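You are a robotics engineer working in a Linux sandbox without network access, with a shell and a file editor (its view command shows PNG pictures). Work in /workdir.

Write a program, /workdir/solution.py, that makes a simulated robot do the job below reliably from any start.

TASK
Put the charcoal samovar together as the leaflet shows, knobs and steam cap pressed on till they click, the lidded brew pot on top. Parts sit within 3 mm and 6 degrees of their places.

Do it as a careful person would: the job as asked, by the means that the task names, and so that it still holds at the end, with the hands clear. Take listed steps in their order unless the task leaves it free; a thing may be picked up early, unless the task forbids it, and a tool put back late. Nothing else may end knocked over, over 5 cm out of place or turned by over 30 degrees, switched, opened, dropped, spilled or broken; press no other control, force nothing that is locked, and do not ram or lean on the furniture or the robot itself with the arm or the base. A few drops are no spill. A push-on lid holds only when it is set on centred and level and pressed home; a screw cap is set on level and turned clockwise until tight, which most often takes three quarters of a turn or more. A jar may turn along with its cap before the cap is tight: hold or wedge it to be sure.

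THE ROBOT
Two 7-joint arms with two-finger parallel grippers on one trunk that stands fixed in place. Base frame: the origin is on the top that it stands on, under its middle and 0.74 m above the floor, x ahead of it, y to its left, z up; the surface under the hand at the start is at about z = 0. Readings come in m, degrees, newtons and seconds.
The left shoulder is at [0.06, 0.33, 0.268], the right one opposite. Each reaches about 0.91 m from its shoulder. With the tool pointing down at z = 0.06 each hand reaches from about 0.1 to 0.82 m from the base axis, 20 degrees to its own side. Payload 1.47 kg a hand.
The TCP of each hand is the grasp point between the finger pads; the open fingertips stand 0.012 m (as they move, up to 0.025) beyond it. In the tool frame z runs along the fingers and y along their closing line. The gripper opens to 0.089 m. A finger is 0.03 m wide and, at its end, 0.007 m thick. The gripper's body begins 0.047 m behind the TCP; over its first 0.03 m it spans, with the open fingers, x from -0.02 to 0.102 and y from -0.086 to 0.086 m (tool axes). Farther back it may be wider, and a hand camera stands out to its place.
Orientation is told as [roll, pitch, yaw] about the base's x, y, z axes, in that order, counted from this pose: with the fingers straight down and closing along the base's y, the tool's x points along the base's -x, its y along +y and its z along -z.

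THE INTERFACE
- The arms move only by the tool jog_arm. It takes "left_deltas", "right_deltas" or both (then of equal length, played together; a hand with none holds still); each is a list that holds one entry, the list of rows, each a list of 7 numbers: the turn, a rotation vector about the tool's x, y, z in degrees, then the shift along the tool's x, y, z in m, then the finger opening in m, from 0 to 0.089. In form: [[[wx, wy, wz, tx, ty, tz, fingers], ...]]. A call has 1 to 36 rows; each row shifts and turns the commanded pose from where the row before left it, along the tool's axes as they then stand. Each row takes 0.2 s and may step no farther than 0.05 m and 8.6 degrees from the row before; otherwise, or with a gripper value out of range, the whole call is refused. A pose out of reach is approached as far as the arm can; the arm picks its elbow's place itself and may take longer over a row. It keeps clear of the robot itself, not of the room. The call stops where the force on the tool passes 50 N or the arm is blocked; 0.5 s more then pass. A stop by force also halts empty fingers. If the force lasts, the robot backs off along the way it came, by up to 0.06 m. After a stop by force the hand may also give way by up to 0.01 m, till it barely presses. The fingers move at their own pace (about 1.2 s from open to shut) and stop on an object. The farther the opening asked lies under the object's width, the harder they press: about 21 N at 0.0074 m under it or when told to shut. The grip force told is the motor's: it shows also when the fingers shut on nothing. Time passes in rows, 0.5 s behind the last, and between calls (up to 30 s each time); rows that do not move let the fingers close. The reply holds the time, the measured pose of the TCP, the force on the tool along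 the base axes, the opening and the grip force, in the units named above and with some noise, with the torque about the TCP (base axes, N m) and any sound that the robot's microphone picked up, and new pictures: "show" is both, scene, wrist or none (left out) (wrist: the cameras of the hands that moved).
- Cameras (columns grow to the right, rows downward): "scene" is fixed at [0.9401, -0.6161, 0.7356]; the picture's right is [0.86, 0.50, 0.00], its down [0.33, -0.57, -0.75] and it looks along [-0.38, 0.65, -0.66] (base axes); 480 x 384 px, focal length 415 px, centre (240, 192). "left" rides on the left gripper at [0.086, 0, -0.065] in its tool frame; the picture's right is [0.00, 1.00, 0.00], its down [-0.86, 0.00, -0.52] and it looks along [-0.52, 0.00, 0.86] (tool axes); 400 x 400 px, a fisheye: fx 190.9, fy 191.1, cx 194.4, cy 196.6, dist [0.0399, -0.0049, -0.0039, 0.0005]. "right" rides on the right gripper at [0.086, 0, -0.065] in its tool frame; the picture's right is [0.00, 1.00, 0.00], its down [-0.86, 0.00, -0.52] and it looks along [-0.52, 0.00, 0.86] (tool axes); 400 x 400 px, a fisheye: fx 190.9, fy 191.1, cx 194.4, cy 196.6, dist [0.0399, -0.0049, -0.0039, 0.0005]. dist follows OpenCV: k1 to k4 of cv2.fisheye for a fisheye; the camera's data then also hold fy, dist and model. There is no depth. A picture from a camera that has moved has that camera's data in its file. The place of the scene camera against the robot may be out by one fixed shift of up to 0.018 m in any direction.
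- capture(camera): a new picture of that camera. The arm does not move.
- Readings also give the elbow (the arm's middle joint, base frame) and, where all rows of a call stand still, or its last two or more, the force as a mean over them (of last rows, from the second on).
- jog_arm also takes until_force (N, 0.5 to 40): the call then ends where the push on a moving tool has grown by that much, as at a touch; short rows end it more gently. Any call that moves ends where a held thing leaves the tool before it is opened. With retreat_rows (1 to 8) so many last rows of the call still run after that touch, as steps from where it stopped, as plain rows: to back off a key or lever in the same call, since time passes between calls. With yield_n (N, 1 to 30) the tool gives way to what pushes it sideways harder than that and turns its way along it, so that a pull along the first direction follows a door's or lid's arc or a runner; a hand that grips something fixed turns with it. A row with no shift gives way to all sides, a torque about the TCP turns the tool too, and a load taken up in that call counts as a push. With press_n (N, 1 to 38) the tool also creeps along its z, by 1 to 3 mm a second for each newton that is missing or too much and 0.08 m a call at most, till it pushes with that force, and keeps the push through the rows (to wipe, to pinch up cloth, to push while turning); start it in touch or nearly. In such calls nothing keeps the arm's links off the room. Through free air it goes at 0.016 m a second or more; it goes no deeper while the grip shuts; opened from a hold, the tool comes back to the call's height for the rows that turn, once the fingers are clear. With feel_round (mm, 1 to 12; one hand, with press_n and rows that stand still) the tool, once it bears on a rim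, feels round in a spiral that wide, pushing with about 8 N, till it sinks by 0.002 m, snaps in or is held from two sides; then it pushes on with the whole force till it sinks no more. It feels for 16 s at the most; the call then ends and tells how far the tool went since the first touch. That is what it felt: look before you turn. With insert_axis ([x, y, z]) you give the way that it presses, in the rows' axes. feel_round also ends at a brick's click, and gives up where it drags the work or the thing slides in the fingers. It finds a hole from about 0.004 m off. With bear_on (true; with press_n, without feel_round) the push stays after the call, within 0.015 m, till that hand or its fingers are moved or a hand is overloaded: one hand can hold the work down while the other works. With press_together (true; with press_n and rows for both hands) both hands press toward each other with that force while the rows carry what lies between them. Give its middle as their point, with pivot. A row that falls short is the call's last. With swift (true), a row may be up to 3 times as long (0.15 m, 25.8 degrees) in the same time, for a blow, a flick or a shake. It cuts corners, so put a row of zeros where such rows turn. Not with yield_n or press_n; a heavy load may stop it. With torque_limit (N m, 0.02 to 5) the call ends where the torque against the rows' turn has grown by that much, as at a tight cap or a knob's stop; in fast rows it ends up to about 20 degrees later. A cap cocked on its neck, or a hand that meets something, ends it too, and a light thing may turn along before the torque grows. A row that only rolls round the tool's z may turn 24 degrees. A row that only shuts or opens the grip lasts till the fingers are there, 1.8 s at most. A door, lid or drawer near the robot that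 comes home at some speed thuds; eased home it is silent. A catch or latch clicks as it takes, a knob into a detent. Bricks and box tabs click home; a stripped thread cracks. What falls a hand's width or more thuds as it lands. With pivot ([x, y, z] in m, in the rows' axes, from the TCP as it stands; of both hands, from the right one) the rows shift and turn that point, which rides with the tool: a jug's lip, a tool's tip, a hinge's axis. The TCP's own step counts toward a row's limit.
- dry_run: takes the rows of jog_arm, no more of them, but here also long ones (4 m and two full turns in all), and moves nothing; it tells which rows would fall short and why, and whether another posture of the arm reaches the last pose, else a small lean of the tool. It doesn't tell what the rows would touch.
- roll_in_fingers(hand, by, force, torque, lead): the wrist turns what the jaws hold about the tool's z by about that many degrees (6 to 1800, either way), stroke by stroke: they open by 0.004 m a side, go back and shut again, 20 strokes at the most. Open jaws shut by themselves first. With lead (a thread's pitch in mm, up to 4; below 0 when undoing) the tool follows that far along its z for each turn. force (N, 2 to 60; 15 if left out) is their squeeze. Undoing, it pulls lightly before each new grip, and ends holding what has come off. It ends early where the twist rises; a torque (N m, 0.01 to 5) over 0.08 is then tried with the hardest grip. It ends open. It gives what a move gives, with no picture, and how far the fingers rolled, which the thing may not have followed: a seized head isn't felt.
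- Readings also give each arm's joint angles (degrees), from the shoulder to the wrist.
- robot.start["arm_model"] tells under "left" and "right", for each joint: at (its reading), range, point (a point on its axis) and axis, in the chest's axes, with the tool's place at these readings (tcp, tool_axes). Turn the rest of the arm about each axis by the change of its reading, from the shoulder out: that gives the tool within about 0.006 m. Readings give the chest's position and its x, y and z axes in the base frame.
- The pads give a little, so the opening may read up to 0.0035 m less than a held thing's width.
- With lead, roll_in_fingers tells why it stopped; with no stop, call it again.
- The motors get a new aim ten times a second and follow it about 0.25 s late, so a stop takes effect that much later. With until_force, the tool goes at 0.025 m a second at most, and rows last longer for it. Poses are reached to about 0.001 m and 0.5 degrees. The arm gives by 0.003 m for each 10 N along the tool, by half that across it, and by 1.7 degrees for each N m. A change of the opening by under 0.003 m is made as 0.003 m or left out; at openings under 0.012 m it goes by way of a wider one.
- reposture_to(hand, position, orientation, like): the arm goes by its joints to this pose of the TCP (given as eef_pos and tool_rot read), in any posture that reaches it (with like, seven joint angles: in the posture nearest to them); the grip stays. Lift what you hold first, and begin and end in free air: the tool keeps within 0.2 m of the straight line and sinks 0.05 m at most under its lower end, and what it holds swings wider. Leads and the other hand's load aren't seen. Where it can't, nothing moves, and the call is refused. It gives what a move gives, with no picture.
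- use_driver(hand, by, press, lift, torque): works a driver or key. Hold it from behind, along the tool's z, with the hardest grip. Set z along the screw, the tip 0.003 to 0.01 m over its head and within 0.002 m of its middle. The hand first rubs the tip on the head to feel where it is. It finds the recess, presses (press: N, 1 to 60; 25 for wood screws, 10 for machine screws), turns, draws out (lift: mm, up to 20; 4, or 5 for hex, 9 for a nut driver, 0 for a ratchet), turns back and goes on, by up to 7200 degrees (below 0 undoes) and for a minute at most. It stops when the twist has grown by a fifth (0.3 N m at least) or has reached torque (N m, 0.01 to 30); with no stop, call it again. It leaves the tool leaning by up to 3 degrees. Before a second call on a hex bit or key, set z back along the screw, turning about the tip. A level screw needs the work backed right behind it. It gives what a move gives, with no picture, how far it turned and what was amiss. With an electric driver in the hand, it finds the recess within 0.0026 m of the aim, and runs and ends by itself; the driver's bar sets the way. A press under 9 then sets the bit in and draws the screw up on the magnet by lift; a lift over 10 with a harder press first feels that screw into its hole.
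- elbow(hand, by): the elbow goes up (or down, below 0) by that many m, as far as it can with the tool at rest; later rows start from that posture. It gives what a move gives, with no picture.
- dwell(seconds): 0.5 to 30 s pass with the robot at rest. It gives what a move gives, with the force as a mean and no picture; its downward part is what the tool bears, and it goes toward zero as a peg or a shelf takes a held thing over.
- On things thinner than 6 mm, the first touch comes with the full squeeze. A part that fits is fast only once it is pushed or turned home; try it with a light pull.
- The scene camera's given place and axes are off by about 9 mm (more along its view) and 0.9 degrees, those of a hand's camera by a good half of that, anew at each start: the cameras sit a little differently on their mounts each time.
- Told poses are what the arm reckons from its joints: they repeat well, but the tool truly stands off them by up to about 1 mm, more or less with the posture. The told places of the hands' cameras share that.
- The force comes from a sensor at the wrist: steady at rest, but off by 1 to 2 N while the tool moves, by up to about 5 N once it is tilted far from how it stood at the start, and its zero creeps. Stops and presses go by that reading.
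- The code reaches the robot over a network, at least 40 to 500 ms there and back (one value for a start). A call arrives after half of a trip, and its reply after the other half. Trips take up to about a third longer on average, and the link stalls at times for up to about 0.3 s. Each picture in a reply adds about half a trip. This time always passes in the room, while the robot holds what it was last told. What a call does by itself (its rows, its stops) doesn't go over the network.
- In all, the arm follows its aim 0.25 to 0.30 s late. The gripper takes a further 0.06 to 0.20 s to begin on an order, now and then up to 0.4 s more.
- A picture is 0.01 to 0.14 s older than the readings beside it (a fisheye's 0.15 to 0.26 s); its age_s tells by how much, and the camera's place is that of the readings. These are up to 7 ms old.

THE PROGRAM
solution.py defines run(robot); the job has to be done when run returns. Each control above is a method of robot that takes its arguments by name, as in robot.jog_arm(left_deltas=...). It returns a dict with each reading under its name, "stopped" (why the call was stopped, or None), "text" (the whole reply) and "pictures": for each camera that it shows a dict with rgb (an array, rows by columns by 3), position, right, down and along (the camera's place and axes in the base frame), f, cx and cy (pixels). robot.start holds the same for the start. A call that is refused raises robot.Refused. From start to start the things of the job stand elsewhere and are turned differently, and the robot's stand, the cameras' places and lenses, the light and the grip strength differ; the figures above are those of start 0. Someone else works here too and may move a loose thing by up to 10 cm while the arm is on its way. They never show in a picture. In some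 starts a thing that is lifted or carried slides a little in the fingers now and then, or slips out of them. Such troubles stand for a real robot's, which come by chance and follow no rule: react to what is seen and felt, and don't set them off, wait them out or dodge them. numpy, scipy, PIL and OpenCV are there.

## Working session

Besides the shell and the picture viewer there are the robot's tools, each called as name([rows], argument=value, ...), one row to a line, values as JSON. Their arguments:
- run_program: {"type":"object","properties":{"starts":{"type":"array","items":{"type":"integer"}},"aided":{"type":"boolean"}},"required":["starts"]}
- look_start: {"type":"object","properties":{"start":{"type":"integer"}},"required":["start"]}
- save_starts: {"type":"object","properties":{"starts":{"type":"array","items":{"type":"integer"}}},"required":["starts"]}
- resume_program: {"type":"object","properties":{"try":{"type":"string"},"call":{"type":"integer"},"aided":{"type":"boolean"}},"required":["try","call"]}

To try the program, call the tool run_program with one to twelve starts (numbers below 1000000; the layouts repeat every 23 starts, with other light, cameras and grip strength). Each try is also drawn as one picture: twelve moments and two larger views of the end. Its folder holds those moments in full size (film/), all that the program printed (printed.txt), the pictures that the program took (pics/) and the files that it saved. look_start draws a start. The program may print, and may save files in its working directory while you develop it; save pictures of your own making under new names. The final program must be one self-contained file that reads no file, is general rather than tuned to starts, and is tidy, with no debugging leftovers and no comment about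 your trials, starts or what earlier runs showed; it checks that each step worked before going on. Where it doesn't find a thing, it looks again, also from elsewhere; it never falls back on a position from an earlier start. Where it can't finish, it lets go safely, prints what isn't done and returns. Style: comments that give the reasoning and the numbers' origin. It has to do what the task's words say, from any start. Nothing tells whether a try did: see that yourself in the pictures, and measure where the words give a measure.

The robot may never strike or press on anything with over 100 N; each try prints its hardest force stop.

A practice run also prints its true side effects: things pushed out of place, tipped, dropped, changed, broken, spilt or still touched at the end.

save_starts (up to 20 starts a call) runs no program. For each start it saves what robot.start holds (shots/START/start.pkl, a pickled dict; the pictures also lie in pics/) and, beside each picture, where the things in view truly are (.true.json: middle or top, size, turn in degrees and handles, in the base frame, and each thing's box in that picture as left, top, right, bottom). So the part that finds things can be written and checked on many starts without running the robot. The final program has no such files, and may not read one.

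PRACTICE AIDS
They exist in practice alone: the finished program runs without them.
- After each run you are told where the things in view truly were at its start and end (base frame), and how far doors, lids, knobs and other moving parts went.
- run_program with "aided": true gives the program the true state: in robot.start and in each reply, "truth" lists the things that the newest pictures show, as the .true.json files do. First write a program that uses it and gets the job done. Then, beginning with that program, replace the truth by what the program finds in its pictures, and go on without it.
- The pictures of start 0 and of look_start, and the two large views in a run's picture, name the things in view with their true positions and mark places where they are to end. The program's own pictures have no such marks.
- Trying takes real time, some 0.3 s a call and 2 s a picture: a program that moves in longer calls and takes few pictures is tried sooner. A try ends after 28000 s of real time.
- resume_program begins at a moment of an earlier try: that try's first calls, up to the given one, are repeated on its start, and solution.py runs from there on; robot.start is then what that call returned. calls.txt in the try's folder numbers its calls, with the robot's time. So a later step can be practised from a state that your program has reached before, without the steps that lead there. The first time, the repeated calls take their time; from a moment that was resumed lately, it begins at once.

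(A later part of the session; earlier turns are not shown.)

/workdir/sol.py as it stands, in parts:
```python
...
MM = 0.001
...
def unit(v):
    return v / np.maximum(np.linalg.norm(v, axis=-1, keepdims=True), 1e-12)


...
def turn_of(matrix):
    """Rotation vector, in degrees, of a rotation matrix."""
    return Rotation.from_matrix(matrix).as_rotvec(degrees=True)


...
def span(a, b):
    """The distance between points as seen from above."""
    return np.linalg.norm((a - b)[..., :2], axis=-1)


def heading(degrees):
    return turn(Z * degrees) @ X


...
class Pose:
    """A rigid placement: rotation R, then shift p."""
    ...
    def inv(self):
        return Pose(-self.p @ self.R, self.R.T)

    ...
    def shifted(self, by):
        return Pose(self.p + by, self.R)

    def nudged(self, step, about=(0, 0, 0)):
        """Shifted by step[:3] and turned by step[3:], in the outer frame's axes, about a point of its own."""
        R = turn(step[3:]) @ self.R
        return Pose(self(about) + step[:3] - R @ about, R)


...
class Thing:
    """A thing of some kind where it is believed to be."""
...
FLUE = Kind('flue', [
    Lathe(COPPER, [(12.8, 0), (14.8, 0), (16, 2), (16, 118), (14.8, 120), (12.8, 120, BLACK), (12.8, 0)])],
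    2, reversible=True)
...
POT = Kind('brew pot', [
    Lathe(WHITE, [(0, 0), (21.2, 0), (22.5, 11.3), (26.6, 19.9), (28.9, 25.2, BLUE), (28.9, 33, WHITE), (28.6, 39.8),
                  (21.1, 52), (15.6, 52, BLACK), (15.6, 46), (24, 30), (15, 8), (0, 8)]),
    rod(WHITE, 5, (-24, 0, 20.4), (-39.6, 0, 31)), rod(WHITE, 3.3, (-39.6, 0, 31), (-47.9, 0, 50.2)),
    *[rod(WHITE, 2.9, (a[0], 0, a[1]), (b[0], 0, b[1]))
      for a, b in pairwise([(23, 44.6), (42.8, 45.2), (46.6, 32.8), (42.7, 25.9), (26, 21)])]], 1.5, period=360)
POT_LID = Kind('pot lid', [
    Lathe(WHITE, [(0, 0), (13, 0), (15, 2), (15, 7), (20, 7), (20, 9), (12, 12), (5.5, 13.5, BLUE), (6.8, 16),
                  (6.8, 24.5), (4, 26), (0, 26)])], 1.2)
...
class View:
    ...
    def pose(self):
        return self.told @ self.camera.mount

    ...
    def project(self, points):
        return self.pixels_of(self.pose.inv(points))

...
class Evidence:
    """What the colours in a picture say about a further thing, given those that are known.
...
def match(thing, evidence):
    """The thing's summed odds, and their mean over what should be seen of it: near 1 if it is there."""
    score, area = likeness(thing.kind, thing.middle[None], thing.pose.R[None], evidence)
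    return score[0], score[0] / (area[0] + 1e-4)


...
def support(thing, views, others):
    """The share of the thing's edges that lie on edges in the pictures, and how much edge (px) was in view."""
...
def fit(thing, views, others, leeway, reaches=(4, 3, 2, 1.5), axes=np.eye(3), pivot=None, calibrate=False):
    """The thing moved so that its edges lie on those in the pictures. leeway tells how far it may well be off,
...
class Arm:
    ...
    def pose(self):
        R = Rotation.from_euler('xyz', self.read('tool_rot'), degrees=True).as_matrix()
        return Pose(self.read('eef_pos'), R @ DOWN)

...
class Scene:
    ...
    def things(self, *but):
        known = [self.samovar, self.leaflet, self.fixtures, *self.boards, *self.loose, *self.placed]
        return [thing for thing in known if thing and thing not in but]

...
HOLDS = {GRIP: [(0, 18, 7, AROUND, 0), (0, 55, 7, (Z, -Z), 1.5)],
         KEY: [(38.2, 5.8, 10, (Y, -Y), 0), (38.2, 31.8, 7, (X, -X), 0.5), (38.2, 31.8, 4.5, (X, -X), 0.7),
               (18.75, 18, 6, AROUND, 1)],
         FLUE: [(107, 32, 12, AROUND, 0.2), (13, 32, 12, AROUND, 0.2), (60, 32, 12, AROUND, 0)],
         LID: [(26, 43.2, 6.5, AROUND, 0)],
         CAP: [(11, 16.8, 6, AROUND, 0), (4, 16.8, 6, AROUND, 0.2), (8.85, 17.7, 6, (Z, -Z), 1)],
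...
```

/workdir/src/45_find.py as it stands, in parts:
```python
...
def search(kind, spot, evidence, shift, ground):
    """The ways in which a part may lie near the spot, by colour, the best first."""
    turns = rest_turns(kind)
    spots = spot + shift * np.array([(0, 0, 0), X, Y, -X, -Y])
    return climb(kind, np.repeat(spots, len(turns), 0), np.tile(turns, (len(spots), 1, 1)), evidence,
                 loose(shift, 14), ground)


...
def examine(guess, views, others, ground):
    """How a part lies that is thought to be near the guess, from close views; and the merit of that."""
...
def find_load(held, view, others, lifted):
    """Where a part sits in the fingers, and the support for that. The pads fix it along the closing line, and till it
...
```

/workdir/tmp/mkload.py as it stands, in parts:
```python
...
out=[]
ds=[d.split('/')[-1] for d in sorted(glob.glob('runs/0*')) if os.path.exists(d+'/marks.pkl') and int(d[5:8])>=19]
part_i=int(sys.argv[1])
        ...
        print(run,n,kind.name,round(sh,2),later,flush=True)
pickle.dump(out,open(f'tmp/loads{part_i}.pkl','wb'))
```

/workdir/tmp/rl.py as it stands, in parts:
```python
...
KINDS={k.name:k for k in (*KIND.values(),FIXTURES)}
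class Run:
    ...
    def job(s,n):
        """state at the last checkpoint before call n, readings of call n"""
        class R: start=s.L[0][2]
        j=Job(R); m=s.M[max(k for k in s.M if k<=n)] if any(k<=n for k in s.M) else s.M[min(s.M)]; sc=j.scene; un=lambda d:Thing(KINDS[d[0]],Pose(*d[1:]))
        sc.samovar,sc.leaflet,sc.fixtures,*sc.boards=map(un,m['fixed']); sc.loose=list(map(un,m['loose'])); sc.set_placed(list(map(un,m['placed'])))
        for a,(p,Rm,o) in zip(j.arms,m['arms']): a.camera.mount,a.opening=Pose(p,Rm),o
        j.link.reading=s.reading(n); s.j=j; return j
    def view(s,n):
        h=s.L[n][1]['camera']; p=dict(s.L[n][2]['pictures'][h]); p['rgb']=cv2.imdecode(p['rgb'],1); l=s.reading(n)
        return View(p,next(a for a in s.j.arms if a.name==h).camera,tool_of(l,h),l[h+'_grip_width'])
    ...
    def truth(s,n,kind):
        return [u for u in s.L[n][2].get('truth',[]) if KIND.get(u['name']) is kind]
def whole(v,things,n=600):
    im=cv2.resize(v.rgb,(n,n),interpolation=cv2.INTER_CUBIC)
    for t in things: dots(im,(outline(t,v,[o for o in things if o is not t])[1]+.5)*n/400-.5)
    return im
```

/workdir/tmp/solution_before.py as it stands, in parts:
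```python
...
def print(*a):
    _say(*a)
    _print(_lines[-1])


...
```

```bash
cd /workdir; cat > tmp/q041.py <<'E'
from rl import *
import cv2
def load_of(r,n,kind):
    j=r.job(n); sc=j.scene; v=r.view(n)
    caps=[k for k in range(n+1) if r.L[k][0]=='capture']
    mine=min([p for p in sc.loose if p.kind is kind],key=lambda p:np.linalg.norm(p.middle-v.tool.p))
    others=sc.things(mine)
    f,val=examine(mine,[r.view(k) for k in caps[-5:-2]],others,sc.ground)
    load=v.tool.inv@f.pose
    pinch=min((np.array([0,0,h[0]*MM]) for h in HOLDS[kind]),key=lambda p:abs(load(p)[2]-.018))
    load=load.shifted(-Y*load(pinch)[1])
    held,sh=find_load(Thing(kind,v.tool@load),v,others,False)
    return v.tool.inv@held.pose,others
ims=[]
for run,n,later,kind in(('041_start1160',194,(199,202),FLUE),('041_start1160',627,(632,634),POT),('041_start1159',648,(653,655),POT_LID)):
    r=Run(run); load,others=load_of(r,n,kind)
    row=[]
    for m in (n,*later):
        v=r.view(m); held=Thing(kind,v.tool@load)
        f,sh=find_load(held,v,others,m!=n)
        ev=[Evidence(v,others,held.middle,kind.radius+.012)]
        u=r.truth(m,kind)
        print(run,m,'stay',np.round(support(held,[v],others),2),round(match(held,ev)[1],2),'best',np.round(support(f,[v],others),2),round(match(f,ev)[1],2),(f.middle-held.middle)@v.tool.R*1e3,'truth-held',[(x['centre']-held.middle)@v.tool.R*1e3 for x in u])
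        row.append(whole(v,[held],520))
    ims.append(np.hstack(row))
cv2.imwrite('tmp/q041.png',np.vstack(ims)[...,::-1])
E
./py tmp/q041.py
```

```text
041_start1160 194 stay [  0.69 212.53] 0.63 best [  0.7  211.71] 0.63 [ 0.   -0.04 -0.01] truth-held [array([-0.11,  0.2 , -0.06])]
041_start1160 199 stay [  0.6  211.35] 0.02 best [  0.52 198.38] 0.74 [-6.55  0.12 -4.19] truth-held [array([ 0.47, -0.07, -0.08])]
041_start1160 202 stay [  0.69 211.3 ] 0.13 best [  0.69 211.3 ] 0.13 [0. 0. 0.] truth-held [array([1.16, 0.3 , 0.91])]
041_start1160 627 stay [  0.64 520.01] 0.89 best [  0.67 507.62] 0.91 [-0.23 -0.01  0.18] truth-held [array([ 0.8 , -0.37, -0.37])]
041_start1160 632 stay [  0.69 525.83] 0.87 best [  0.69 525.83] 0.87 [0. 0. 0.] truth-held [array([-0.8 ,  0.43,  0.13])]
041_start1160 634 stay [  0.19 525.75] 0.42 best [  0.46 532.18] 0.72 [ 2.89 -0.1   2.52] truth-held [array([0.08, 0.26, 6.34])]
041_start1159 648 stay [  0.6 154.9] 0.41 best [  0.63 150.12] 0.44 [ 0.04 -0.15 -0.05] truth-held [array([ 0.19,  0.83, -0.01])]
041_start1159 653 stay [  0.27 154.53] -0.16 best [  0.27 154.53] -0.16 [0. 0. 0.] truth-held [array([ 0.87,  0.34, -0.04])]
041_start1159 655 stay [  0.29 155.73] -0.27 best [  0.56 178.92] -0.15 [ 5.55 -0.04  6.99] truth-held [array([ 0.42, -0.13, -0.35])]
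```

View /workdir/tmp/q041.png

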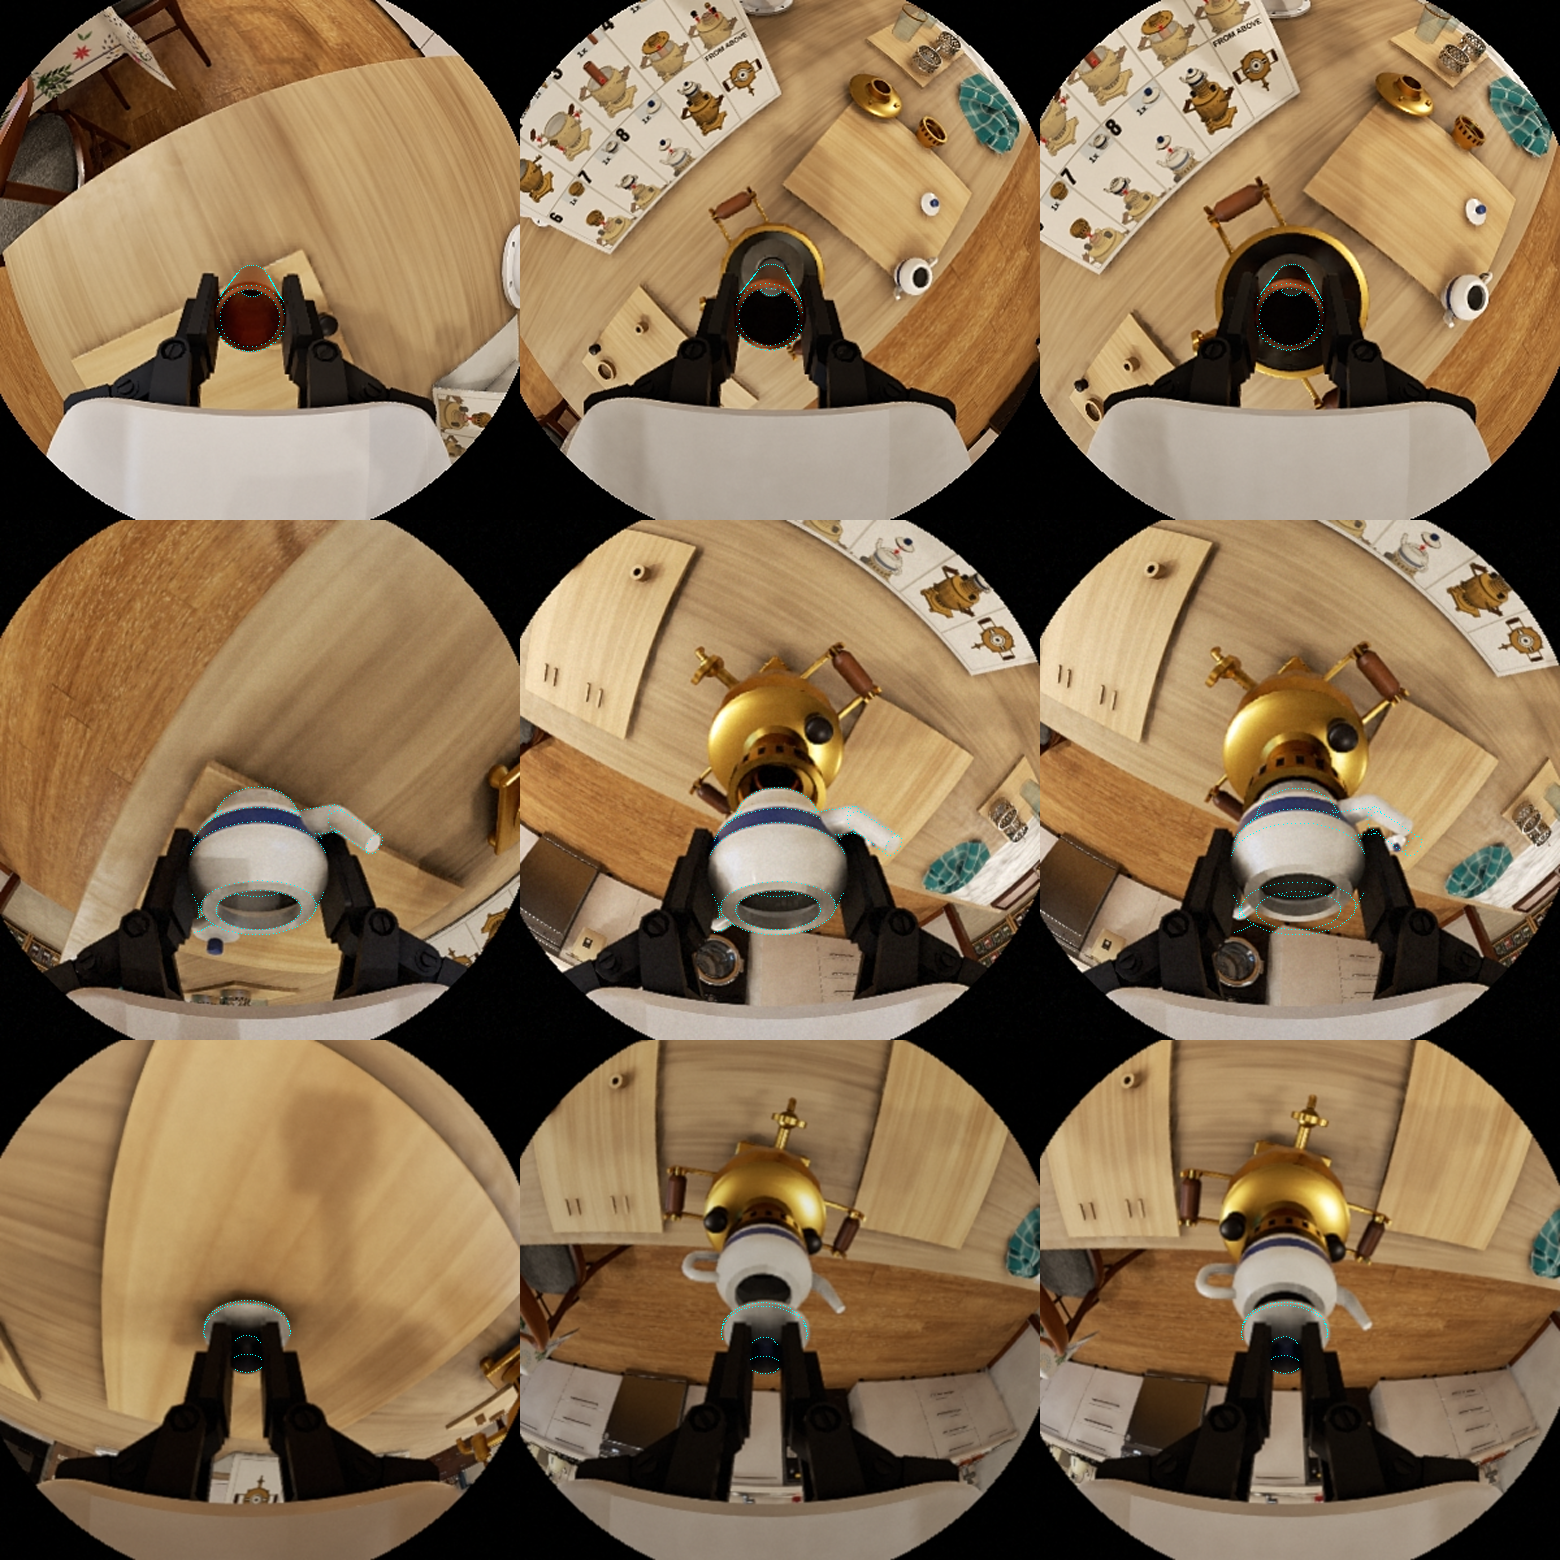

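```bash
cd /workdir; cat tmp/ld1.py; cat tmp/slides.py; grep -h "  load share" runs/0*/say.txt | awk '{print}' | python3 -c "
import sys,re
for l in sys.stdin:
    m=re.search(r'moved \[(.*?)\] \[(.*?)\] d\[(.*?)\]',l)
    if not m: continue
    a=[float(x) for x in m[1].split()]; d=[float(x) for x in m[3].split()]
    if max(map(abs,a))>2.5 or max(map(abs,d))>2.8: print(l.rstrip()[:150])
"
```

```text
from rl import *
import time
D=pickle.load(open(f'tmp/loads{sys.argv[1]}.pkl','rb')); rng=np.random.default_rng(int(sys.argv[1])); out=[]; r=None
def options(held,view,others):
    tool,pivot=view.tool,held.pose.inv(view.tool(Z*.015)); line=tool.R[:,1]
    forward=unit(np.cross(line,Z)); axes=np.column_stack([forward,line,np.cross(forward,line)])
    ev=[Evidence(view,others,held.middle,held.kind.radius+.012)]
    big=bool(held.kind.radius>.025)
    def row(p): return [*((p.pose(pivot)-held.pose(pivot))@tool.R*1e3),turn_of(p.pose.R@held.pose.R.T)@line,*support(p,[view],others),match(p,ev)[1],*(view.project(p.middle)-view.project(held.middle))]
    rows=[row(held)]
    leeway=np.array([2*MM,.3*MM,2*MM,.5,4 if big else 2,3*(held.kind.period==360)])
    for (dx,dz),tw in [((0,0),0),((2.5,2.5),0),((5,5),0),((-2.5,-2),0),((-7,-2),0)]+big*[((0,0),9),((0,0),-9),((0,5),9),((0,5),-9)]:
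        slid=Thing(held.kind,held.pose.nudged(np.r_[tool.R@(dx*MM,0,dz*MM),tw*line],pivot))
        rows.append(row(fit(slid,[view],others,leeway,axes=axes,pivot=pivot)))
    return np.array(rows)
t0=time.time()
for run,n,name,p,R_,later,sh in D:
    if sh<.3: continue
    if r is None or run not in r.dir: r=Run(run)
    j=r.job(n); sc=j.scene; kind=KINDS[name]; v0=r.view(n)
    mine=[q for q in sc.loose if q.kind is kind]; mine=min(mine,key=lambda q:np.linalg.norm(q.middle-v0.tool.p)) if mine else None
    others=sc.things(mine)
    for m in later[:2]:
        v=r.view(m); true=Thing(kind,v.tool@Pose(p,R_))
        if span(v.tool.p,sc.samovar.pose.p)>.13: continue
        for k in range(2):
            d=np.zeros(3)
            if k:
                a=rng.uniform(-20,200); d=np.array([*(rng.uniform(3,9)*heading(a)[:2]),rng.normal()*5])
            held=Thing(kind,true.pose.nudged(np.r_[-v.tool.R@(d[0]*MM,0,d[1]*MM),-d[2]*v.tool.R[:,1]],true.pose.inv(v.tool(Z*.015))))
            out.append((run,m,name,d,v.project(true.middle)-v.project(held.middle),options(held,v,others)))
    if time.time()-t0>540: break
pickle.dump(out,open(f'tmp/ld1_{sys.argv[1]}.pkl','wb')); print(len(out),run)
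"""true in-hand motion between the picture at rest and later ones, from aided logs"""
from dd import *
import re
tot=0
for d in sorted(glob.glob('runs/0*')):
    try: L=pickle.load(open(d+'/log.pkl','rb'))
    except Exception: continue
    last=None; ref={}; 
    for n,(name,a,r) in enumerate(L):
        if isinstance(r,str): continue
        if name!='capture': last=r; 
        if name=='jog_arm':
            for h in('left','right'):
                if h+'_deltas' in a and a[h+'_deltas'][0][-1][6]>0: ref.pop(h,None)
        if name!='capture' or not r.get('truth'): continue
        h=a['camera']; w=last[h+'_grip_width']
        if not(.004<w<.07) or last[h+'_gripper_force']<10: continue
        tool=tool_of(last,h)
        us=[u for u in r['truth'] if KIND.get(u['name']) not in(None,SAMOVAR,BOARD,LEAFLET)]
        if not us: continue
        u=min(us,key=lambda u:np.linalg.norm(u['centre']-tool(Z*.02)))
        if np.linalg.norm(u['centre']-tool.p)>.09: continue
        loc=tool.inv(np.array(u['centre']))*1e3
        if h not in ref or ref[h][0]!=u['name']: ref[h]=u['name'],loc,u['tilt'],tool; tot+=1; continue
        m=loc-ref[h][1]
        if np.linalg.norm(m)>2.2:
            print(d[5:],n,u['name'],'moved(tool)',np.round(m,1),'tilt',ref[h][2],'->',u['tilt'],'lean',round(angle(ref[h][3].axis,-Z)),round(angle(tool.axis,-Z)),'down(tool)',np.round(-tool.R[2],1))
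            ref[h]=u['name'],loc,u['tilt'],tool
print(tot)
[ 467  1194s]   load share 0.69 moved [-1.4  0.1  2.6] [ 0.  -1.9 -0. ] d[-0.5 -0.3 -0.7] tilt 2.0/0 yaw-0.2
[ 655  1308s]   load share 0.56 moved [ 5.5 -0.   7.2] [-0.  -0.5  0. ] d[-3.6 -0.2 -8.3] tilt 0.8/2
[ 199   392s]   load share 0.53 moved [-6.2  0.2 -3.9] [ 0.1 -7.5  0. ] d[ 5.7 -5.2  0. ] tilt 7.6/0
[ 202   399s]   load share 0.54 moved [0. 0. 0.] [0. 0. 0.] d[ 6.1 -6.3 -0.6] tilt 0.2/7
[ 634  1186s]   load share 0.46 moved [ 2.9 -0.1  2.5] [ 0.1 -1.3 -1.1] d[-2.2 -1.7  3.8] tilt 1.3/1 yaw0.5
[ 714  1303s]   load share 0.38 moved [ 0.8 -0.4  2.9] [ 0.1 -1.6 -1.5] d[2.5 2.4 7.5] tilt 1.4/1 yaw1.8
[ 687  1780s]   load share 0.49 moved [1.9 0.1 4.9] [-0.1  0.5 -0. ] d[ 1.7 -1.   1.2] tilt 0.9/0
```

```bash
cd /workdir; time ./py tmp/slides.py
```

```text
019_start25 230 copper flue moved(tool) [ 2.3 -0.2  0.1] tilt 0 -> 0 lean 0 0 down(tool) [-0.  0.  1.]
019_start25 315 steam cap moved(tool) [-2.4 -0.1 -0.4] tilt 3 -> 3 lean 0 0 down(tool) [-0. -0.  1.]
019_start53 214 tap key moved(tool) [-0.3 -2.3  0.4] tilt 108 -> 102 lean 8 0 down(tool) [0. 0. 1.]
019_start53 277 tap key moved(tool) [-0.3  2.3  0.4] tilt 1 -> 1 lean 0 1 down(tool) [-0. -0.  1.]
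019_start53 471 black lid knob moved(tool) [ 2.4 -0.3 -0.1] tilt 0 -> 0 lean 0 0 down(tool) [ 0. -0.  1.]
021_start36 364 ring lid moved(tool) [-0.6 -0.7  3. ] tilt 0 -> 0 lean 0 0 down(tool) [ 0. -0.  1.]
021_start36 610 samovar crown moved(tool) [2.2 0.2 1. ] tilt 180 -> 81 lean 40 56 down(tool) [-0.8  0.3  0.6]
021_start36 745 brew pot lid moved(tool) [ 2.  -0.5  2.5] tilt 0 -> 0 lean 0 0 down(tool) [ 0. -0.  1.]
022_start49 493 black lid knob moved(tool) [-0.6  1.4  1.7] tilt 0 -> 0 lean 10 10 down(tool) [-0.2  0.   1. ]
024_start70 146 tap key moved(tool) [-2.2 -0.4  0.3] tilt 1 -> 1 lean 0 0 down(tool) [-0. -0.  1.]
024_start70 338 black lid knob moved(tool) [-0.1 -1.7  1.7] tilt 0 -> 1 lean 0 0 down(tool) [0. 0. 1.]
024_start70 341 black lid knob moved(tool) [-0.4  1.1 -2. ] tilt 1 -> 1 lean 0 0 down(tool) [ 0. -0.  1.]
024_start79 389 wooden grip moved(tool) [ 1.8 -1.4  0.5] tilt 1 -> 14 lean 1 15 down(tool) [0.  0.3 1. ]
024_start87 638 tap key moved(tool) [-2.5  0.2 -0.7] tilt 71 -> 1 lean 41 30 down(tool) [-0.5 -0.   0.9]
024_start88 73 wooden grip moved(tool) [-0.5  0.7  2.2] tilt 10 -> 9 lean 10 7 down(tool) [0.1 0.  1. ]
024_start88 498 black lid knob moved(tool) [ 0.4 -0.4  3.4] tilt 84 -> 95 lean 7 5 down(tool) [0.1 0.  1. ]
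025_start75 208 tap key moved(tool) [-1.8  1.8  0.9] tilt 0 -> 1 lean 10 10 down(tool) [-0.2  0.   1. ]
025_start75 253 copper flue moved(tool) [ 1.   2.1 -0.3] tilt 0 -> 0 lean 0 0 down(tool) [ 0. -0.  1.]
025_start79 379 black lid knob moved(tool) [-1.3  1.9  0.3] tilt 0 -> 0 lean 10 11 down(tool) [ 0.2 -0.   1. ]
029_start75 458 black lid knob moved(tool) [ 1.1 -2.   0.6] tilt 81 -> 10 lean 15 56 down(tool) [-0.8 -0.   0.6]
038_start106 208 tap key moved(tool) [0.6 3.4 1.1] tilt 73 -> 0 lean 34 40 down(tool) [ 0.6 -0.   0.8]
040_start106 58 tap key moved(tool) [ 2.8 -0.9  0.7] tilt 99 -> 101 lean 5 0 down(tool) [0. 0. 1.]
040_start106 91 tap key moved(tool) [ 0.3 -2.8 -0.5] tilt 100 -> 2 lean 41 60 down(tool) [-0.9  0.   0.5]
040_start106 171 tap key moved(tool) [-1.   0.9  2.4] tilt 1 -> 0 lean 0 1 down(tool) [-0.  0.  1.]
041_start1160 634 little brew pot moved(tool) [-0.7  0.6  6.7] tilt 0 -> 1 lean 0 0 down(tool) [-0. -0.  1.]
041_start1160 714 little brew pot moved(tool) [0.2 0.9 6.5] tilt 1 -> 1 lean 0 2 down(tool) [-0. -0.  1.]
041_start1163 687 brew pot lid moved(tool) [-1.4  0.3  5.6] tilt 0 -> 0 lean 10 10 down(tool) [-0.2  0.   1. ]
375
real	0m5.873s
user	0m3.724s
sys	0m1.647s
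```

```bash
cd /workdir; cp tmp/loads0.pkl tmp/loads0_old.pkl; cp tmp/loads1.pkl tmp/loads1_old.pkl
sed -e "s/int(d\[5:8\])>=19/int(d[5:8])>=38/" -e "s/tmp\/loads{part_i}/tmp\/loadsB{part_i}/" tmp/mkload.py > tmp/mkloadB.py
(./py tmp/mkloadB.py 0 > tmp/mkB0.txt 2>&1 &) ; ./py tmp/mkloadB.py 1 > tmp/mkB1.txt 2>&1; sleep 20; wc -l tmp/mkB?.txt; tail -3 tmp/mkB0.txt; ./py -c "
import pickle
for f in ('loads0','loads1','loadsB0','loadsB1'):
    D=pickle.load(open(f'tmp/{f}.pkl','rb')); print(f,len(D),sorted(set(d[0] for d in D)))"
```

```text
  39 tmp/mkB0.txt
  29 tmp/mkB1.txt
  68 total
041_start1164 418 crown 0.42 [423, 426]
041_start1164 456 brew pot 0.7 [461, 463]
041_start1164 496 pot lid 0.37 [501, 504]
loads0 182 ['019_start25', '021_start26', '022_start28', '022_start46', '024_start77', '024_start87', '025_start79', '026_start78', '028_start81', '030_start75', '032_start83', '032_start89', '034_start100', '034_start95', '034_start98', '035_start95', '038_start106']
loads1 192 ['019_start53', '021_start36', '022_start38', '022_start49', '024_start70', '024_start79', '024_start88', '025_start75', '025_start87', '028_start80', '029_start75', '031_start75', '032_start86', '032_start91', '034_start102', '034_start97', '034_start99', '038_start105']
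loadsB0 39 ['038_start105', '040_start106', '041_start1160', '041_start1164']
loadsB1 29 ['038_start106', '041_start1159', '041_start1163']
```

```bash
cd /workdir; cat > tmp/ld4.py <<'E'
from rl import *
import time
i=sys.argv[1]
D=pickle.load(open(f'tmp/loadsB{i}.pkl','rb'))+[d for d in pickle.load(open(f'tmp/loads{i}.pkl','rb')) if d[0][:3]!='038']
rng=np.random.default_rng(int(i)); out=[]; r=None
def options(held,view,others):
    tool,pivot=view.tool,held.pose.inv(view.tool(Z*.015)); line=tool.R[:,1]
    forward=unit(np.cross(line,Z)); axes=np.column_stack([forward,line,np.cross(forward,line)])
    ev=[Evidence(view,others,held.middle,held.kind.radius+.012)]
    big=bool(held.kind.radius>.025)
    def row(p): return [*((p.pose(pivot)-held.pose(pivot))@axes*1e3),turn_of(p.pose.R@held.pose.R.T)@line,*support(p,[view],others),match(p,ev)[1],*(view.project(p.middle)-view.project(held.middle))]
    rows=[row(held)]; spin=3*(held.kind.period==360)
    leeway=np.array([2*MM,.3*MM,2*MM,.5,4 if big else 2,spin]); down=np.array([.5*MM,.3*MM,2.5*MM,.5,4 if big else 1.5,spin])
    F=[]
    for (dx,dz),tw in [((0,0),0),((2.5,2.5),0),((5,5),0),((-2.5,-2),0),((-7,-2),0)]+big*[((0,0),9),((0,0),-9),((0,5),9),((0,5),-9)]:
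        slid=Thing(held.kind,held.pose.nudged(np.r_[tool.R@(dx*MM,0,dz*MM),tw*line],pivot))
        F.append(fit(slid,[view],others,leeway,axes=axes,pivot=pivot)); rows.append(row(F[-1]))
    k=np.argmax([x[4] for x in rows[1:]])
    if not big: rows+=[[*rows[0][:4],-9,*rows[0][5:]]]*4
    rows.append(row(fit(F[k],[view],others,leeway,axes=axes,pivot=pivot)))   # 10
    for sink in (0,3.5,7):   # 11 12 13
        slid=Thing(held.kind,held.pose.shifted(-sink*MM*axes[:,2]))
        rows.append(row(fit(slid,[view],others,down,axes=axes,pivot=pivot)))
    for sink in (3.5,7):   # 14 15
        slid=Thing(held.kind,held.pose.shifted(-sink*MM*axes[:,2]))
        rows.append(row(fit(slid,[view],others,leeway,axes=axes,pivot=pivot)))
    return np.array(rows)
t0=time.time()
for run,n,name,p,R_,later,sh in D:
    if sh<.3: continue
    if r is None or run not in r.dir: r=Run(run)
    j=r.job(n); sc=j.scene; kind=KINDS[name]; v0=r.view(n)
    mine=[q for q in sc.loose if q.kind is kind]; mine=min(mine,key=lambda q:np.linalg.norm(q.middle-v0.tool.p)) if mine else None
    others=sc.things(mine)
    for m in later[:2]:
        v=r.view(m); true=Thing(kind,v.tool@Pose(p,R_))
        if span(v.tool.p,sc.samovar.pose.p)>.13: continue
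        line=v.tool.R[:,1]; forward=unit(np.cross(line,Z)); up=np.cross(forward,line)
        for k in range(2):
            d=np.zeros(3)
            if k:
                d=np.array([rng.normal()*.7,-rng.uniform(3,8),rng.normal()*2]) if m==later[0] else np.array([*(rng.uniform(3,9)*heading(rng.uniform(-200,20))[:2]),rng.normal()*4])
            held=Thing(kind,true.pose.nudged(np.r_[-(forward*d[0]+up*d[1])*MM,-d[2]*line],true.pose.inv(v.tool(Z*.015))))
            out.append((run,m,name,d,v.project(true.middle)-v.project(held.middle),options(held,v,others),0 if not k else 1 if m==later[0] else 2))
    pickle.dump(out,open(f'tmp/ld4_{i}.pkl','wb'))
print(len(out),run)
E
(./py tmp/ld4.py 0 > tmp/ld40.txt 2>&1 &) ; timeout 570 ./py tmp/ld4.py 1 > tmp/ld41.txt 2>&1 & sleep 560; cat tmp/ld4?.txt; ls -la tmp/ld4_*
```

```text
634 035_start95
-rw-r--r-- 1 agent agent 827354 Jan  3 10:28 tmp/ld4_0.pkl
-rw-r--r-- 1 agent agent 845719 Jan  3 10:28 tmp/ld4_1.pkl
```

```bash
cd /workdir; cat > tmp/ld5.py <<'E'
import pickle,numpy as np,collections,sys,itertools
np.set_printoptions(precision=2,suppress=True,linewidth=200)
D=sum((pickle.load(open(f'tmp/ld4_{i}.pkl','rb')) for i in(0,1)),[])
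REAL={('041_start1160',634),('041_start1163',687),('041_start1163',690),('021_start36',364),('021_start36',745),('021_start36',748),('021_start36',367),('041_start1160',714)}
D=[d for d in D if (d[0],d[1]) not in REAL]
def decide(o,wc,p0,px,pz,pu,pt,use,gain=-9):
    far=np.sqrt((px*o[:,0])**2+(np.where(o[:,2]<0,pz,pu)*o[:,2])**2+(pt*o[:,3])**2)
    s=o[:,4]+wc*o[:,6]-(p0*(np.arange(len(o))>0)+far)/np.sqrt(o[:,5]+1)
    s[1:][o[1:,4]<o[0,4]+gain]=-9
    s[[k for k in range(len(o)) if k not in use]]=-9
    return s.argmax()
def score(*a,show=False):
    E=[[],[],[]]
    for run,m,name,d,px,o,c in D:
        k=decide(o,*a); e=o[k,[0,2,3]]-d; E[c].append(e)
        if show and c==0 and (abs(e)>(2,2.5,4)).any(): print('  FA',run,m,name,o[0,4:7],k,o[k])
    bad=[(abs(np.array(e))>(2,2.5,5)).any(1) for e in E]
    return ' | '.join('%d/%d rms %s'%(b.sum(),len(b),np.sqrt((np.array(e)**2).mean(0))) for b,e in zip(bad,E))
if __name__=='__main__':
    cur=list(range(10)); al=list(range(16)); old=[0,11,12,13,6,7,8,9]
    print('current',score(.4,1.3,.15,.15,.15,.075,cur,show=True))
    print('old    ',score(0,1.3,.1,.1,3,.05,old,show=True))
    for nm,use in(('cur+refit',cur+[10]),('all',al),('lean',[0,1,3,4,5,12,13,6,7])):
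      for wc in(0,.2,.4):
        for p in((1.3,.15,.15,.15,.075),(1.3,.4,.1,.5,.1),(.8,.4,.1,.5,.15),(1.3,.6,.1,.6,.15)):
            print(nm,wc,p,score(wc,*p,use))
E
./py tmp/ld5.py
```

```text
  FA 040_start106 467 tap key [  0.46 265.81   0.29] 2 [  1.06   0.06  -2.64  -1.99   0.67 252.67   0.39   0.08  -0.83]
  FA 041_start1160 199 flue [  0.6  211.35   0.02] 7 [  1.55   0.23  -0.21  -7.91   0.52 198.38   0.74   0.08   8.84]
  FA 019_start25 269 ring lid [  0.26 480.61   0.61] 4 [  2.16  -0.07   0.31   0.17   0.76 485.6    0.62  -0.27   2.79]
  FA 019_start25 272 ring lid [  0.25 485.55   0.63] 4 [  2.42  -0.13  -0.3    0.27   0.75 483.37   0.55  -0.38   2.41]
  FA 024_start77 156 tap key [  0.5  263.7    0.39] 6 [  2.41   0.29  -1.29   1.81   0.72 269.44   0.32   0.43   0.86]
  FA 025_start79 459 brew pot [  0.25 564.83   0.29] 1 [ -2.    -0.52   0.59   0.45   0.67 543.87   0.3   -0.9   -1.49]
  FA 025_start79 462 brew pot [  0.27 564.81   0.35] 1 [ -2.28  -0.37   0.72   0.46   0.66 543.84   0.43  -0.66  -1.59]
  FA 028_start81 293 steam cap [ 0.13 53.38  0.4 ] 4 [ 2.15 -0.13  0.08 -0.13  0.8  51.82  0.46 -0.23  2.62]
  FA 032_start89 115 wooden grip [  0.27 124.81  -0.01] 4 [  2.17  -0.21   0.13  -0.05   0.74 118.74   0.05  -0.33   2.68]
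  FA 032_start89 117 wooden grip [  0.24 124.87  -0.02] 1 [  2.31  -0.18   0.09  -0.1    0.74 118.79   0.09  -0.28   2.83]
  FA 034_start100 421 crown [  0.16 369.85   0.59] 2 [ -1.18  -0.08  -3.7   -1.38   0.53 376.14   0.77  -0.09  -4.65]
  FA 034_start100 424 crown [  0.16 369.98   0.45] 9 [ -1.69  -0.06  -4.37  -3.7    0.52 373.85   0.63  -0.08  -5.37]
  FA 041_start1159 655 pot lid [  0.29 155.73  -0.27] 3 [ -4.35  -0.04  -7.88  -0.63   0.56 178.92  -0.15  -0.05 -14.62]
  FA 041_start1163 611 crown [  0.31 265.42   0.63] 1 [  2.19   0.16  -0.16  -1.22   0.57 269.11   0.65   0.26   1.33]
  FA 021_start36 747 pot lid [  0.17 147.25   0.34] 2 [ -2.12   0.19  -1.52  -0.27   0.52 175.1    0.44   0.3   -3.8 ]
  FA 022_start49 611 pot lid [  0.28 165.98   0.08] 1 [ -2.02   0.26   0.    -0.82   0.62 158.82   0.12   0.4   -1.71]
  FA 022_start49 614 pot lid [  0.25 164.47  -0.13] 1 [ -2.48   0.25   0.31  -0.72   0.63 160.11  -0.08   0.34  -1.78]
  FA 025_start75 208 tap key [  0.29 252.39   0.78] 6 [  0.6    0.05  -3.1    0.94   0.66 246.53   0.91   0.2   -2.11]
  FA 032_start86 324 ring lid [  0.22 505.78   0.88] 1 [ -1.34   0.26   2.55   0.59   0.38 483.58   0.88   0.34   1.11]
  FA 034_start97 217 wooden grip [  0.17 120.32   0.03] 2 [ -1.26  -0.05  -2.63   1.58   0.68 132.51   0.17  -0.13  -4.46]
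  FA 034_start97 220 wooden grip [  0.31 121.41   0.17] 2 [ -2.18   0.21  -2.08   2.47   0.59 135.82   0.21   0.33  -4.91]
  FA 034_start99 490 tap key [  0.5  450.01   0.53] 7 [  3.31   0.34   0.04  -4.72   0.65 478.39   0.61   0.76   0.14]
current 22/643 rms [0.77 0.67 0.71] | 162/322 rms [2.   2.42 2.54] | 179/321 rms [2.76 2.53 3.29]
  FA 019_start25 272 ring lid [  0.25 485.55   0.63] 11 [  2.22  -0.15  -0.19  -0.02   0.74 483.35   0.58  -0.39   2.37]
  FA 024_start77 156 tap key [  0.5  263.7    0.39] 6 [  2.41   0.29  -1.29   1.81   0.72 269.44   0.32   0.43   0.86]
  FA 032_start89 115 wooden grip [  0.27 124.81  -0.01] 7 [  0.38  -0.13  -0.62  -6.37   0.45 118.64  -0.02  -0.21   0.35]
  FA 032_start89 117 wooden grip [  0.24 124.87  -0.02] 7 [  0.54  -0.19  -0.4   -5.88   0.47 117.22   0.04  -0.31   0.76]
  FA 032_start89 242 ring lid [  0.24 420.52   0.83] 6 [  2.78   0.48  -1.54   2.43   0.42 406.69   0.88   0.79   0.03]
  FA 034_start100 421 crown [  0.16 369.85   0.59] 12 [ -0.1   -0.05  -4.33  -0.81   0.53 374.98   0.72  -0.04  -4.19]
  FA 034_start100 424 crown [  0.16 369.98   0.45] 12 [  0.16   0.03  -4.61  -0.28   0.56 377.56   0.61   0.1   -4.17]
  FA 034_start95 180 tap key [  0.32 223.09   0.02] 6 [  0.93  -0.05  -0.56   4.54   0.46 227.19   0.03  -0.06  -0.45]
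  FA 021_start36 747 pot lid [  0.17 147.25   0.34] 11 [ -0.32   0.16  -4.12   0.29   0.47 173.55   0.4    0.2   -4.49]
  FA 022_start38 184 tap key [  0.3  272.55   0.63] 9 [  1.06   0.15  -4.51 -10.44   0.44 239.53   0.64   0.33  -0.29]
  FA 025_start75 208 tap key [  0.29 252.39   0.78] 6 [  0.6    0.05  -3.1    0.94   0.66 246.53   0.91   0.2   -2.11]
  FA 025_start87 230 tap key [  0.34 241.54   0.24] 6 [  2.03  -0.3   -0.76   0.66   0.65 239.58   0.27  -0.44   1.31]
  FA 032_start86 324 ring lid [  0.22 505.78   0.88] 7 [ -0.51   0.24  -0.67 -10.12   0.33 500.81   0.75   0.44   1.08]
  FA 032_start91 153 tap key [  0.37 267.61  -0.59] 7 [  1.2    0.06  -0.44  -5.86   0.49 246.33  -0.58   0.12   2.42]
  FA 032_start91 156 tap key [  0.38 225.2   -0.37] 7 [  0.93   0.19   0.03  -5.74   0.51 219.02  -0.38   0.27   2.59]
  FA 034_start97 217 wooden grip [  0.17 120.32   0.03] 11 [ -0.2    0.04  -3.72   0.59   0.71 126.66   0.21  -0.08  -4.47]
  FA 034_start97 220 wooden grip [  0.31 121.41   0.17] 12 [  0.01   0.23  -4.01   1.25   0.59 123.29   0.21   0.21  -4.55]
  FA 034_start99 490 tap key [  0.5  450.01   0.53] 7 [  3.31   0.34   0.04  -4.72   0.65 478.39   0.61   0.76   0.14]
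old     17/643 rms [0.43 0.68 1.05] | 34/322 rms [0.81 1.67 1.78] | 249/321 rms [4.57 2.96 4.28]
cur+refit 0 (1.3, 0.15, 0.15, 0.15, 0.075) 41/643 rms [0.95 0.88 0.71] | 125/322 rms [1.91 2.27 2.37] | 155/321 rms [2.69 2.37 3.34]
cur+refit 0 (1.3, 0.4, 0.1, 0.5, 0.1) 32/643 rms [0.84 0.76 0.68] | 123/322 rms [1.7  2.28 2.37] | 174/321 rms [3.01 2.49 3.44]
cur+refit 0 (0.8, 0.4, 0.1, 0.5, 0.15) 34/643 rms [0.9  0.84 0.73] | 122/322 rms [1.77 2.16 2.31] | 168/321 rms [2.9  2.37 3.37]
cur+refit 0 (1.3, 0.6, 0.1, 0.6, 0.15) 28/643 rms [0.78 0.65 0.67] | 120/322 rms [1.5  2.61 2.37] | 186/321 rms [3.4  2.65 3.36]
cur+refit 0.2 (1.3, 0.15, 0.15, 0.15, 0.075) 41/643 rms [0.93 0.85 0.7 ] | 124/322 rms [1.92 2.24 2.37] | 157/321 rms [2.67 2.39 3.31]
cur+refit 0.2 (1.3, 0.4, 0.1, 0.5, 0.1) 34/643 rms [0.84 0.76 0.68] | 123/322 rms [1.73 2.18 2.47] | 169/321 rms [2.85 2.41 3.46]
cur+refit 0.2 (0.8, 0.4, 0.1, 0.5, 0.15) 35/643 rms [0.89 0.8  0.72] | 122/322 rms [1.76 2.16 2.41] | 166/321 rms [2.83 2.39 3.29]
cur+refit 0.2 (1.3, 0.6, 0.1, 0.6, 0.15) 29/643 rms [0.8  0.73 0.67] | 120/322 rms [1.58 2.38 2.44] | 184/321 rms [3.25 2.57 3.31]
cur+refit 0.4 (1.3, 0.15, 0.15, 0.15, 0.075) 41/643 rms [0.92 0.8  0.76] | 124/322 rms [1.88 2.18 2.39] | 158/321 rms [2.64 2.39 3.23]
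cur+refit 0.4 (1.3, 0.4, 0.1, 0.5, 0.1) 36/643 rms [0.85 0.76 0.74] | 120/322 rms [1.73 2.13 2.48] | 170/321 rms [2.85 2.4  3.27]
cur+refit 0.4 (0.8, 0.4, 0.1, 0.5, 0.15) 37/643 rms [0.9  0.8  0.78] | 120/322 rms [1.75 2.15 2.4 ] | 169/321 rms [2.79 2.37 3.28]
cur+refit 0.4 (1.3, 0.6, 0.1, 0.6, 0.15) 29/643 rms [0.79 0.73 0.66] | 118/322 rms [1.63 2.21 2.49] | 179/321 rms [3.06 2.52 3.31]
all 0 (1.3, 0.15, 0.15, 0.15, 0.075) 43/643 rms [0.94 0.89 0.73] | 72/322 rms [1.52 1.75 1.79] | 140/321 rms [2.66 2.21 3.23]
all 0 (1.3, 0.4, 0.1, 0.5, 0.1) 33/643 rms [0.81 0.78 0.69] | 37/322 rms [1.14 1.35 1.49] | 160/321 rms [3.07 2.37 3.28]
all 0 (0.8, 0.4, 0.1, 0.5, 0.15) 36/643 rms [0.88 0.88 0.72] | 33/322 rms [1.16 1.31 1.36] | 154/321 rms [2.96 2.31 3.17]
all 0 (1.3, 0.6, 0.1, 0.6, 0.15) 28/643 rms [0.73 0.69 0.68] | 31/322 rms [1.   1.33 1.46] | 176/321 rms [3.47 2.58 3.23]
all 0.2 (1.3, 0.15, 0.15, 0.15, 0.075) 43/643 rms [0.93 0.86 0.72] | 66/322 rms [1.49 1.66 1.72] | 142/321 rms [2.62 2.18 3.23]
all 0.2 (1.3, 0.4, 0.1, 0.5, 0.1) 36/643 rms [0.82 0.78 0.69] | 37/322 rms [1.13 1.28 1.55] | 155/321 rms [2.97 2.32 3.22]
all 0.2 (0.8, 0.4, 0.1, 0.5, 0.15) 38/643 rms [0.86 0.84 0.71] | 34/322 rms [1.15 1.26 1.37] | 152/321 rms [2.92 2.3  3.14]
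all 0.2 (1.3, 0.6, 0.1, 0.6, 0.15) 27/643 rms [0.74 0.68 0.67] | 33/322 rms [1.09 1.3  1.4 ] | 174/321 rms [3.41 2.53 3.19]
all 0.4 (1.3, 0.15, 0.15, 0.15, 0.075) 44/643 rms [0.92 0.82 0.77] | 61/322 rms [1.4  1.6  1.71] | 142/321 rms [2.58 2.17 3.11]
all 0.4 (1.3, 0.4, 0.1, 0.5, 0.1) 37/643 rms [0.84 0.79 0.75] | 37/322 rms [1.14 1.31 1.46] | 154/321 rms [2.89 2.28 3.14]
all 0.4 (0.8, 0.4, 0.1, 0.5, 0.15) 39/643 rms [0.87 0.84 0.78] | 35/322 rms [1.16 1.19 1.37] | 154/321 rms [2.83 2.27 3.14]
all 0.4 (1.3, 0.6, 0.1, 0.6, 0.15) 26/643 rms [0.73 0.7  0.67] | 32/322 rms [1.06 1.28 1.39] | 170/321 rms [3.3  2.52 3.23]
lean 0 (1.3, 0.15, 0.15, 0.15, 0.075) 22/643 rms [0.8  0.79 0.6 ] | 47/322 rms [1.28 1.93 1.77] | 184/321 rms [3.01 2.56 3.47]
lean 0 (1.3, 0.4, 0.1, 0.5, 0.1) 19/643 rms [0.7  0.71 0.59] | 35/322 rms [0.97 1.66 1.59] | 198/321 rms [3.47 2.64 3.53]
lean 0 (0.8, 0.4, 0.1, 0.5, 0.15) 21/643 rms [0.75 0.76 0.64] | 29/322 rms [0.98 1.45 1.58] | 192/321 rms [3.34 2.78 3.43]
lean 0 (1.3, 0.6, 0.1, 0.6, 0.15) 18/643 rms [0.64 0.67 0.6 ] | 31/322 rms [0.82 1.69 1.59] | 211/321 rms [3.81 2.9  3.48]
lean 0.2 (1.3, 0.15, 0.15, 0.15, 0.075) 21/643 rms [0.75 0.71 0.6 ] | 42/322 rms [1.13 1.58 1.73] | 181/321 rms [2.94 2.54 3.47]
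lean 0.2 (1.3, 0.4, 0.1, 0.5, 0.1) 21/643 rms [0.72 0.72 0.59] | 30/322 rms [0.97 1.5  1.53] | 192/321 rms [3.31 2.77 3.41]
lean 0.2 (0.8, 0.4, 0.1, 0.5, 0.15) 21/643 rms [0.75 0.75 0.63] | 29/322 rms [0.97 1.46 1.46] | 191/321 rms [3.25 2.83 3.41]
lean 0.2 (1.3, 0.6, 0.1, 0.6, 0.15) 18/643 rms [0.65 0.68 0.58] | 26/322 rms [0.88 1.44 1.46] | 208/321 rms [3.71 2.97 3.43]
lean 0.4 (1.3, 0.15, 0.15, 0.15, 0.075) 22/643 rms [0.76 0.71 0.69] | 38/322 rms [1.13 1.5  1.6 ] | 180/321 rms [2.89 2.56 3.39]
lean 0.4 (1.3, 0.4, 0.1, 0.5, 0.1) 22/643 rms [0.72 0.72 0.7 ] | 30/322 rms [1.02 1.41 1.48] | 191/321 rms [3.24 2.74 3.39]
lean 0.4 (0.8, 0.4, 0.1, 0.5, 0.15) 23/643 rms [0.76 0.77 0.71] | 29/322 rms [0.99 1.41 1.47] | 190/321 rms [3.15 2.81 3.4 ]
lean 0.4 (1.3, 0.6, 0.1, 0.6, 0.15) 20/643 rms [0.67 0.75 0.57] | 26/322 rms [0.89 1.43 1.46] | 206/321 rms [3.64 2.94 3.4 ]
```

```bash
cd /workdir; cat tmp/q106k.py; echo ----; cat tmp/k106.py; cat >> tmp/ld5.py <<'E'
E
cat > tmp/ld6.py <<'E'
from ld5 import *
for use in([0,1,3,4,5,12,13,6,7],[0,1,4,5,12,13,6,7],[0,1,2,4,5,12,13,6,7],[0,1,4,5,12,13,8,9],[0,1,4,5,14,15,6,7]):
    for p in((1.3,.4,.1,.5,.1),(1,.4,.1,.4,.15),(1,.5,.1,.5,.2)):
        print(use,p,score(.2,*p,use))
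print(score(.2,1,.4,.1,.4,.15,[0,1,4,5,12,13,6,7],show=True))
E
cd tmp && ../py ld6.py 2>&1 | tail -50 || true
```

```text
from rl import *
import time
r=Run('038_start106'); j=r.job(296); sc=j.scene
key=[p for p in sc.loose if p.kind is KEY][0]; key.pose=key.pose.shifted(np.array([.5457,-.1952,.0092])-key.middle)
b=min(sc.boards,key=lambda b:span(b.pose.p,key.middle)); print(b.pose.p,bearing(b.pose.R[:,0]),b.pose.inv(key.middle),key.pose.axis,key.pose.R[:,0],sc.samovar.pose.p)
v=r.views(287,3); cv2.imwrite('tmp/a.png',np.hstack([whole(x,sc.things(),500) for x in v])[...,::-1])
for k in range(4):
    t=time.time(); a,tool,stroke=plan_shove(sc,j.arms,key); print(a.name,tool.p,angle(tool.axis,-Z),tool(hand_at(0).corners)[:,2].min(),stroke,time.time()-t)
----
from rl import *
r=Run('038_start106'); j=r.job(208)
for n in range(203,214):
    name,a,x=r.L[n]
    if name=='capture': print(n,'capture',r.truth(n,KEY)); continue
    print(n,name,np.round(np.array(x['right_eef_pos'])*1e3,1),x['right_tool_rot'],x['right_ft_force'],x['right_grip_width'],x['stopped'],x.get('heard'),a.get('until_force'))
ims=[whole(r.view(n),[],600) for n in (200,203,208)if r.L[n][0]=='capture']
ks=[k for k in range(150,370) if r.L[k][0]=='capture']; print(ks)
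python3.13: can't open file '/workdir/ld6.py': [Errno 2] No such file or directory
```

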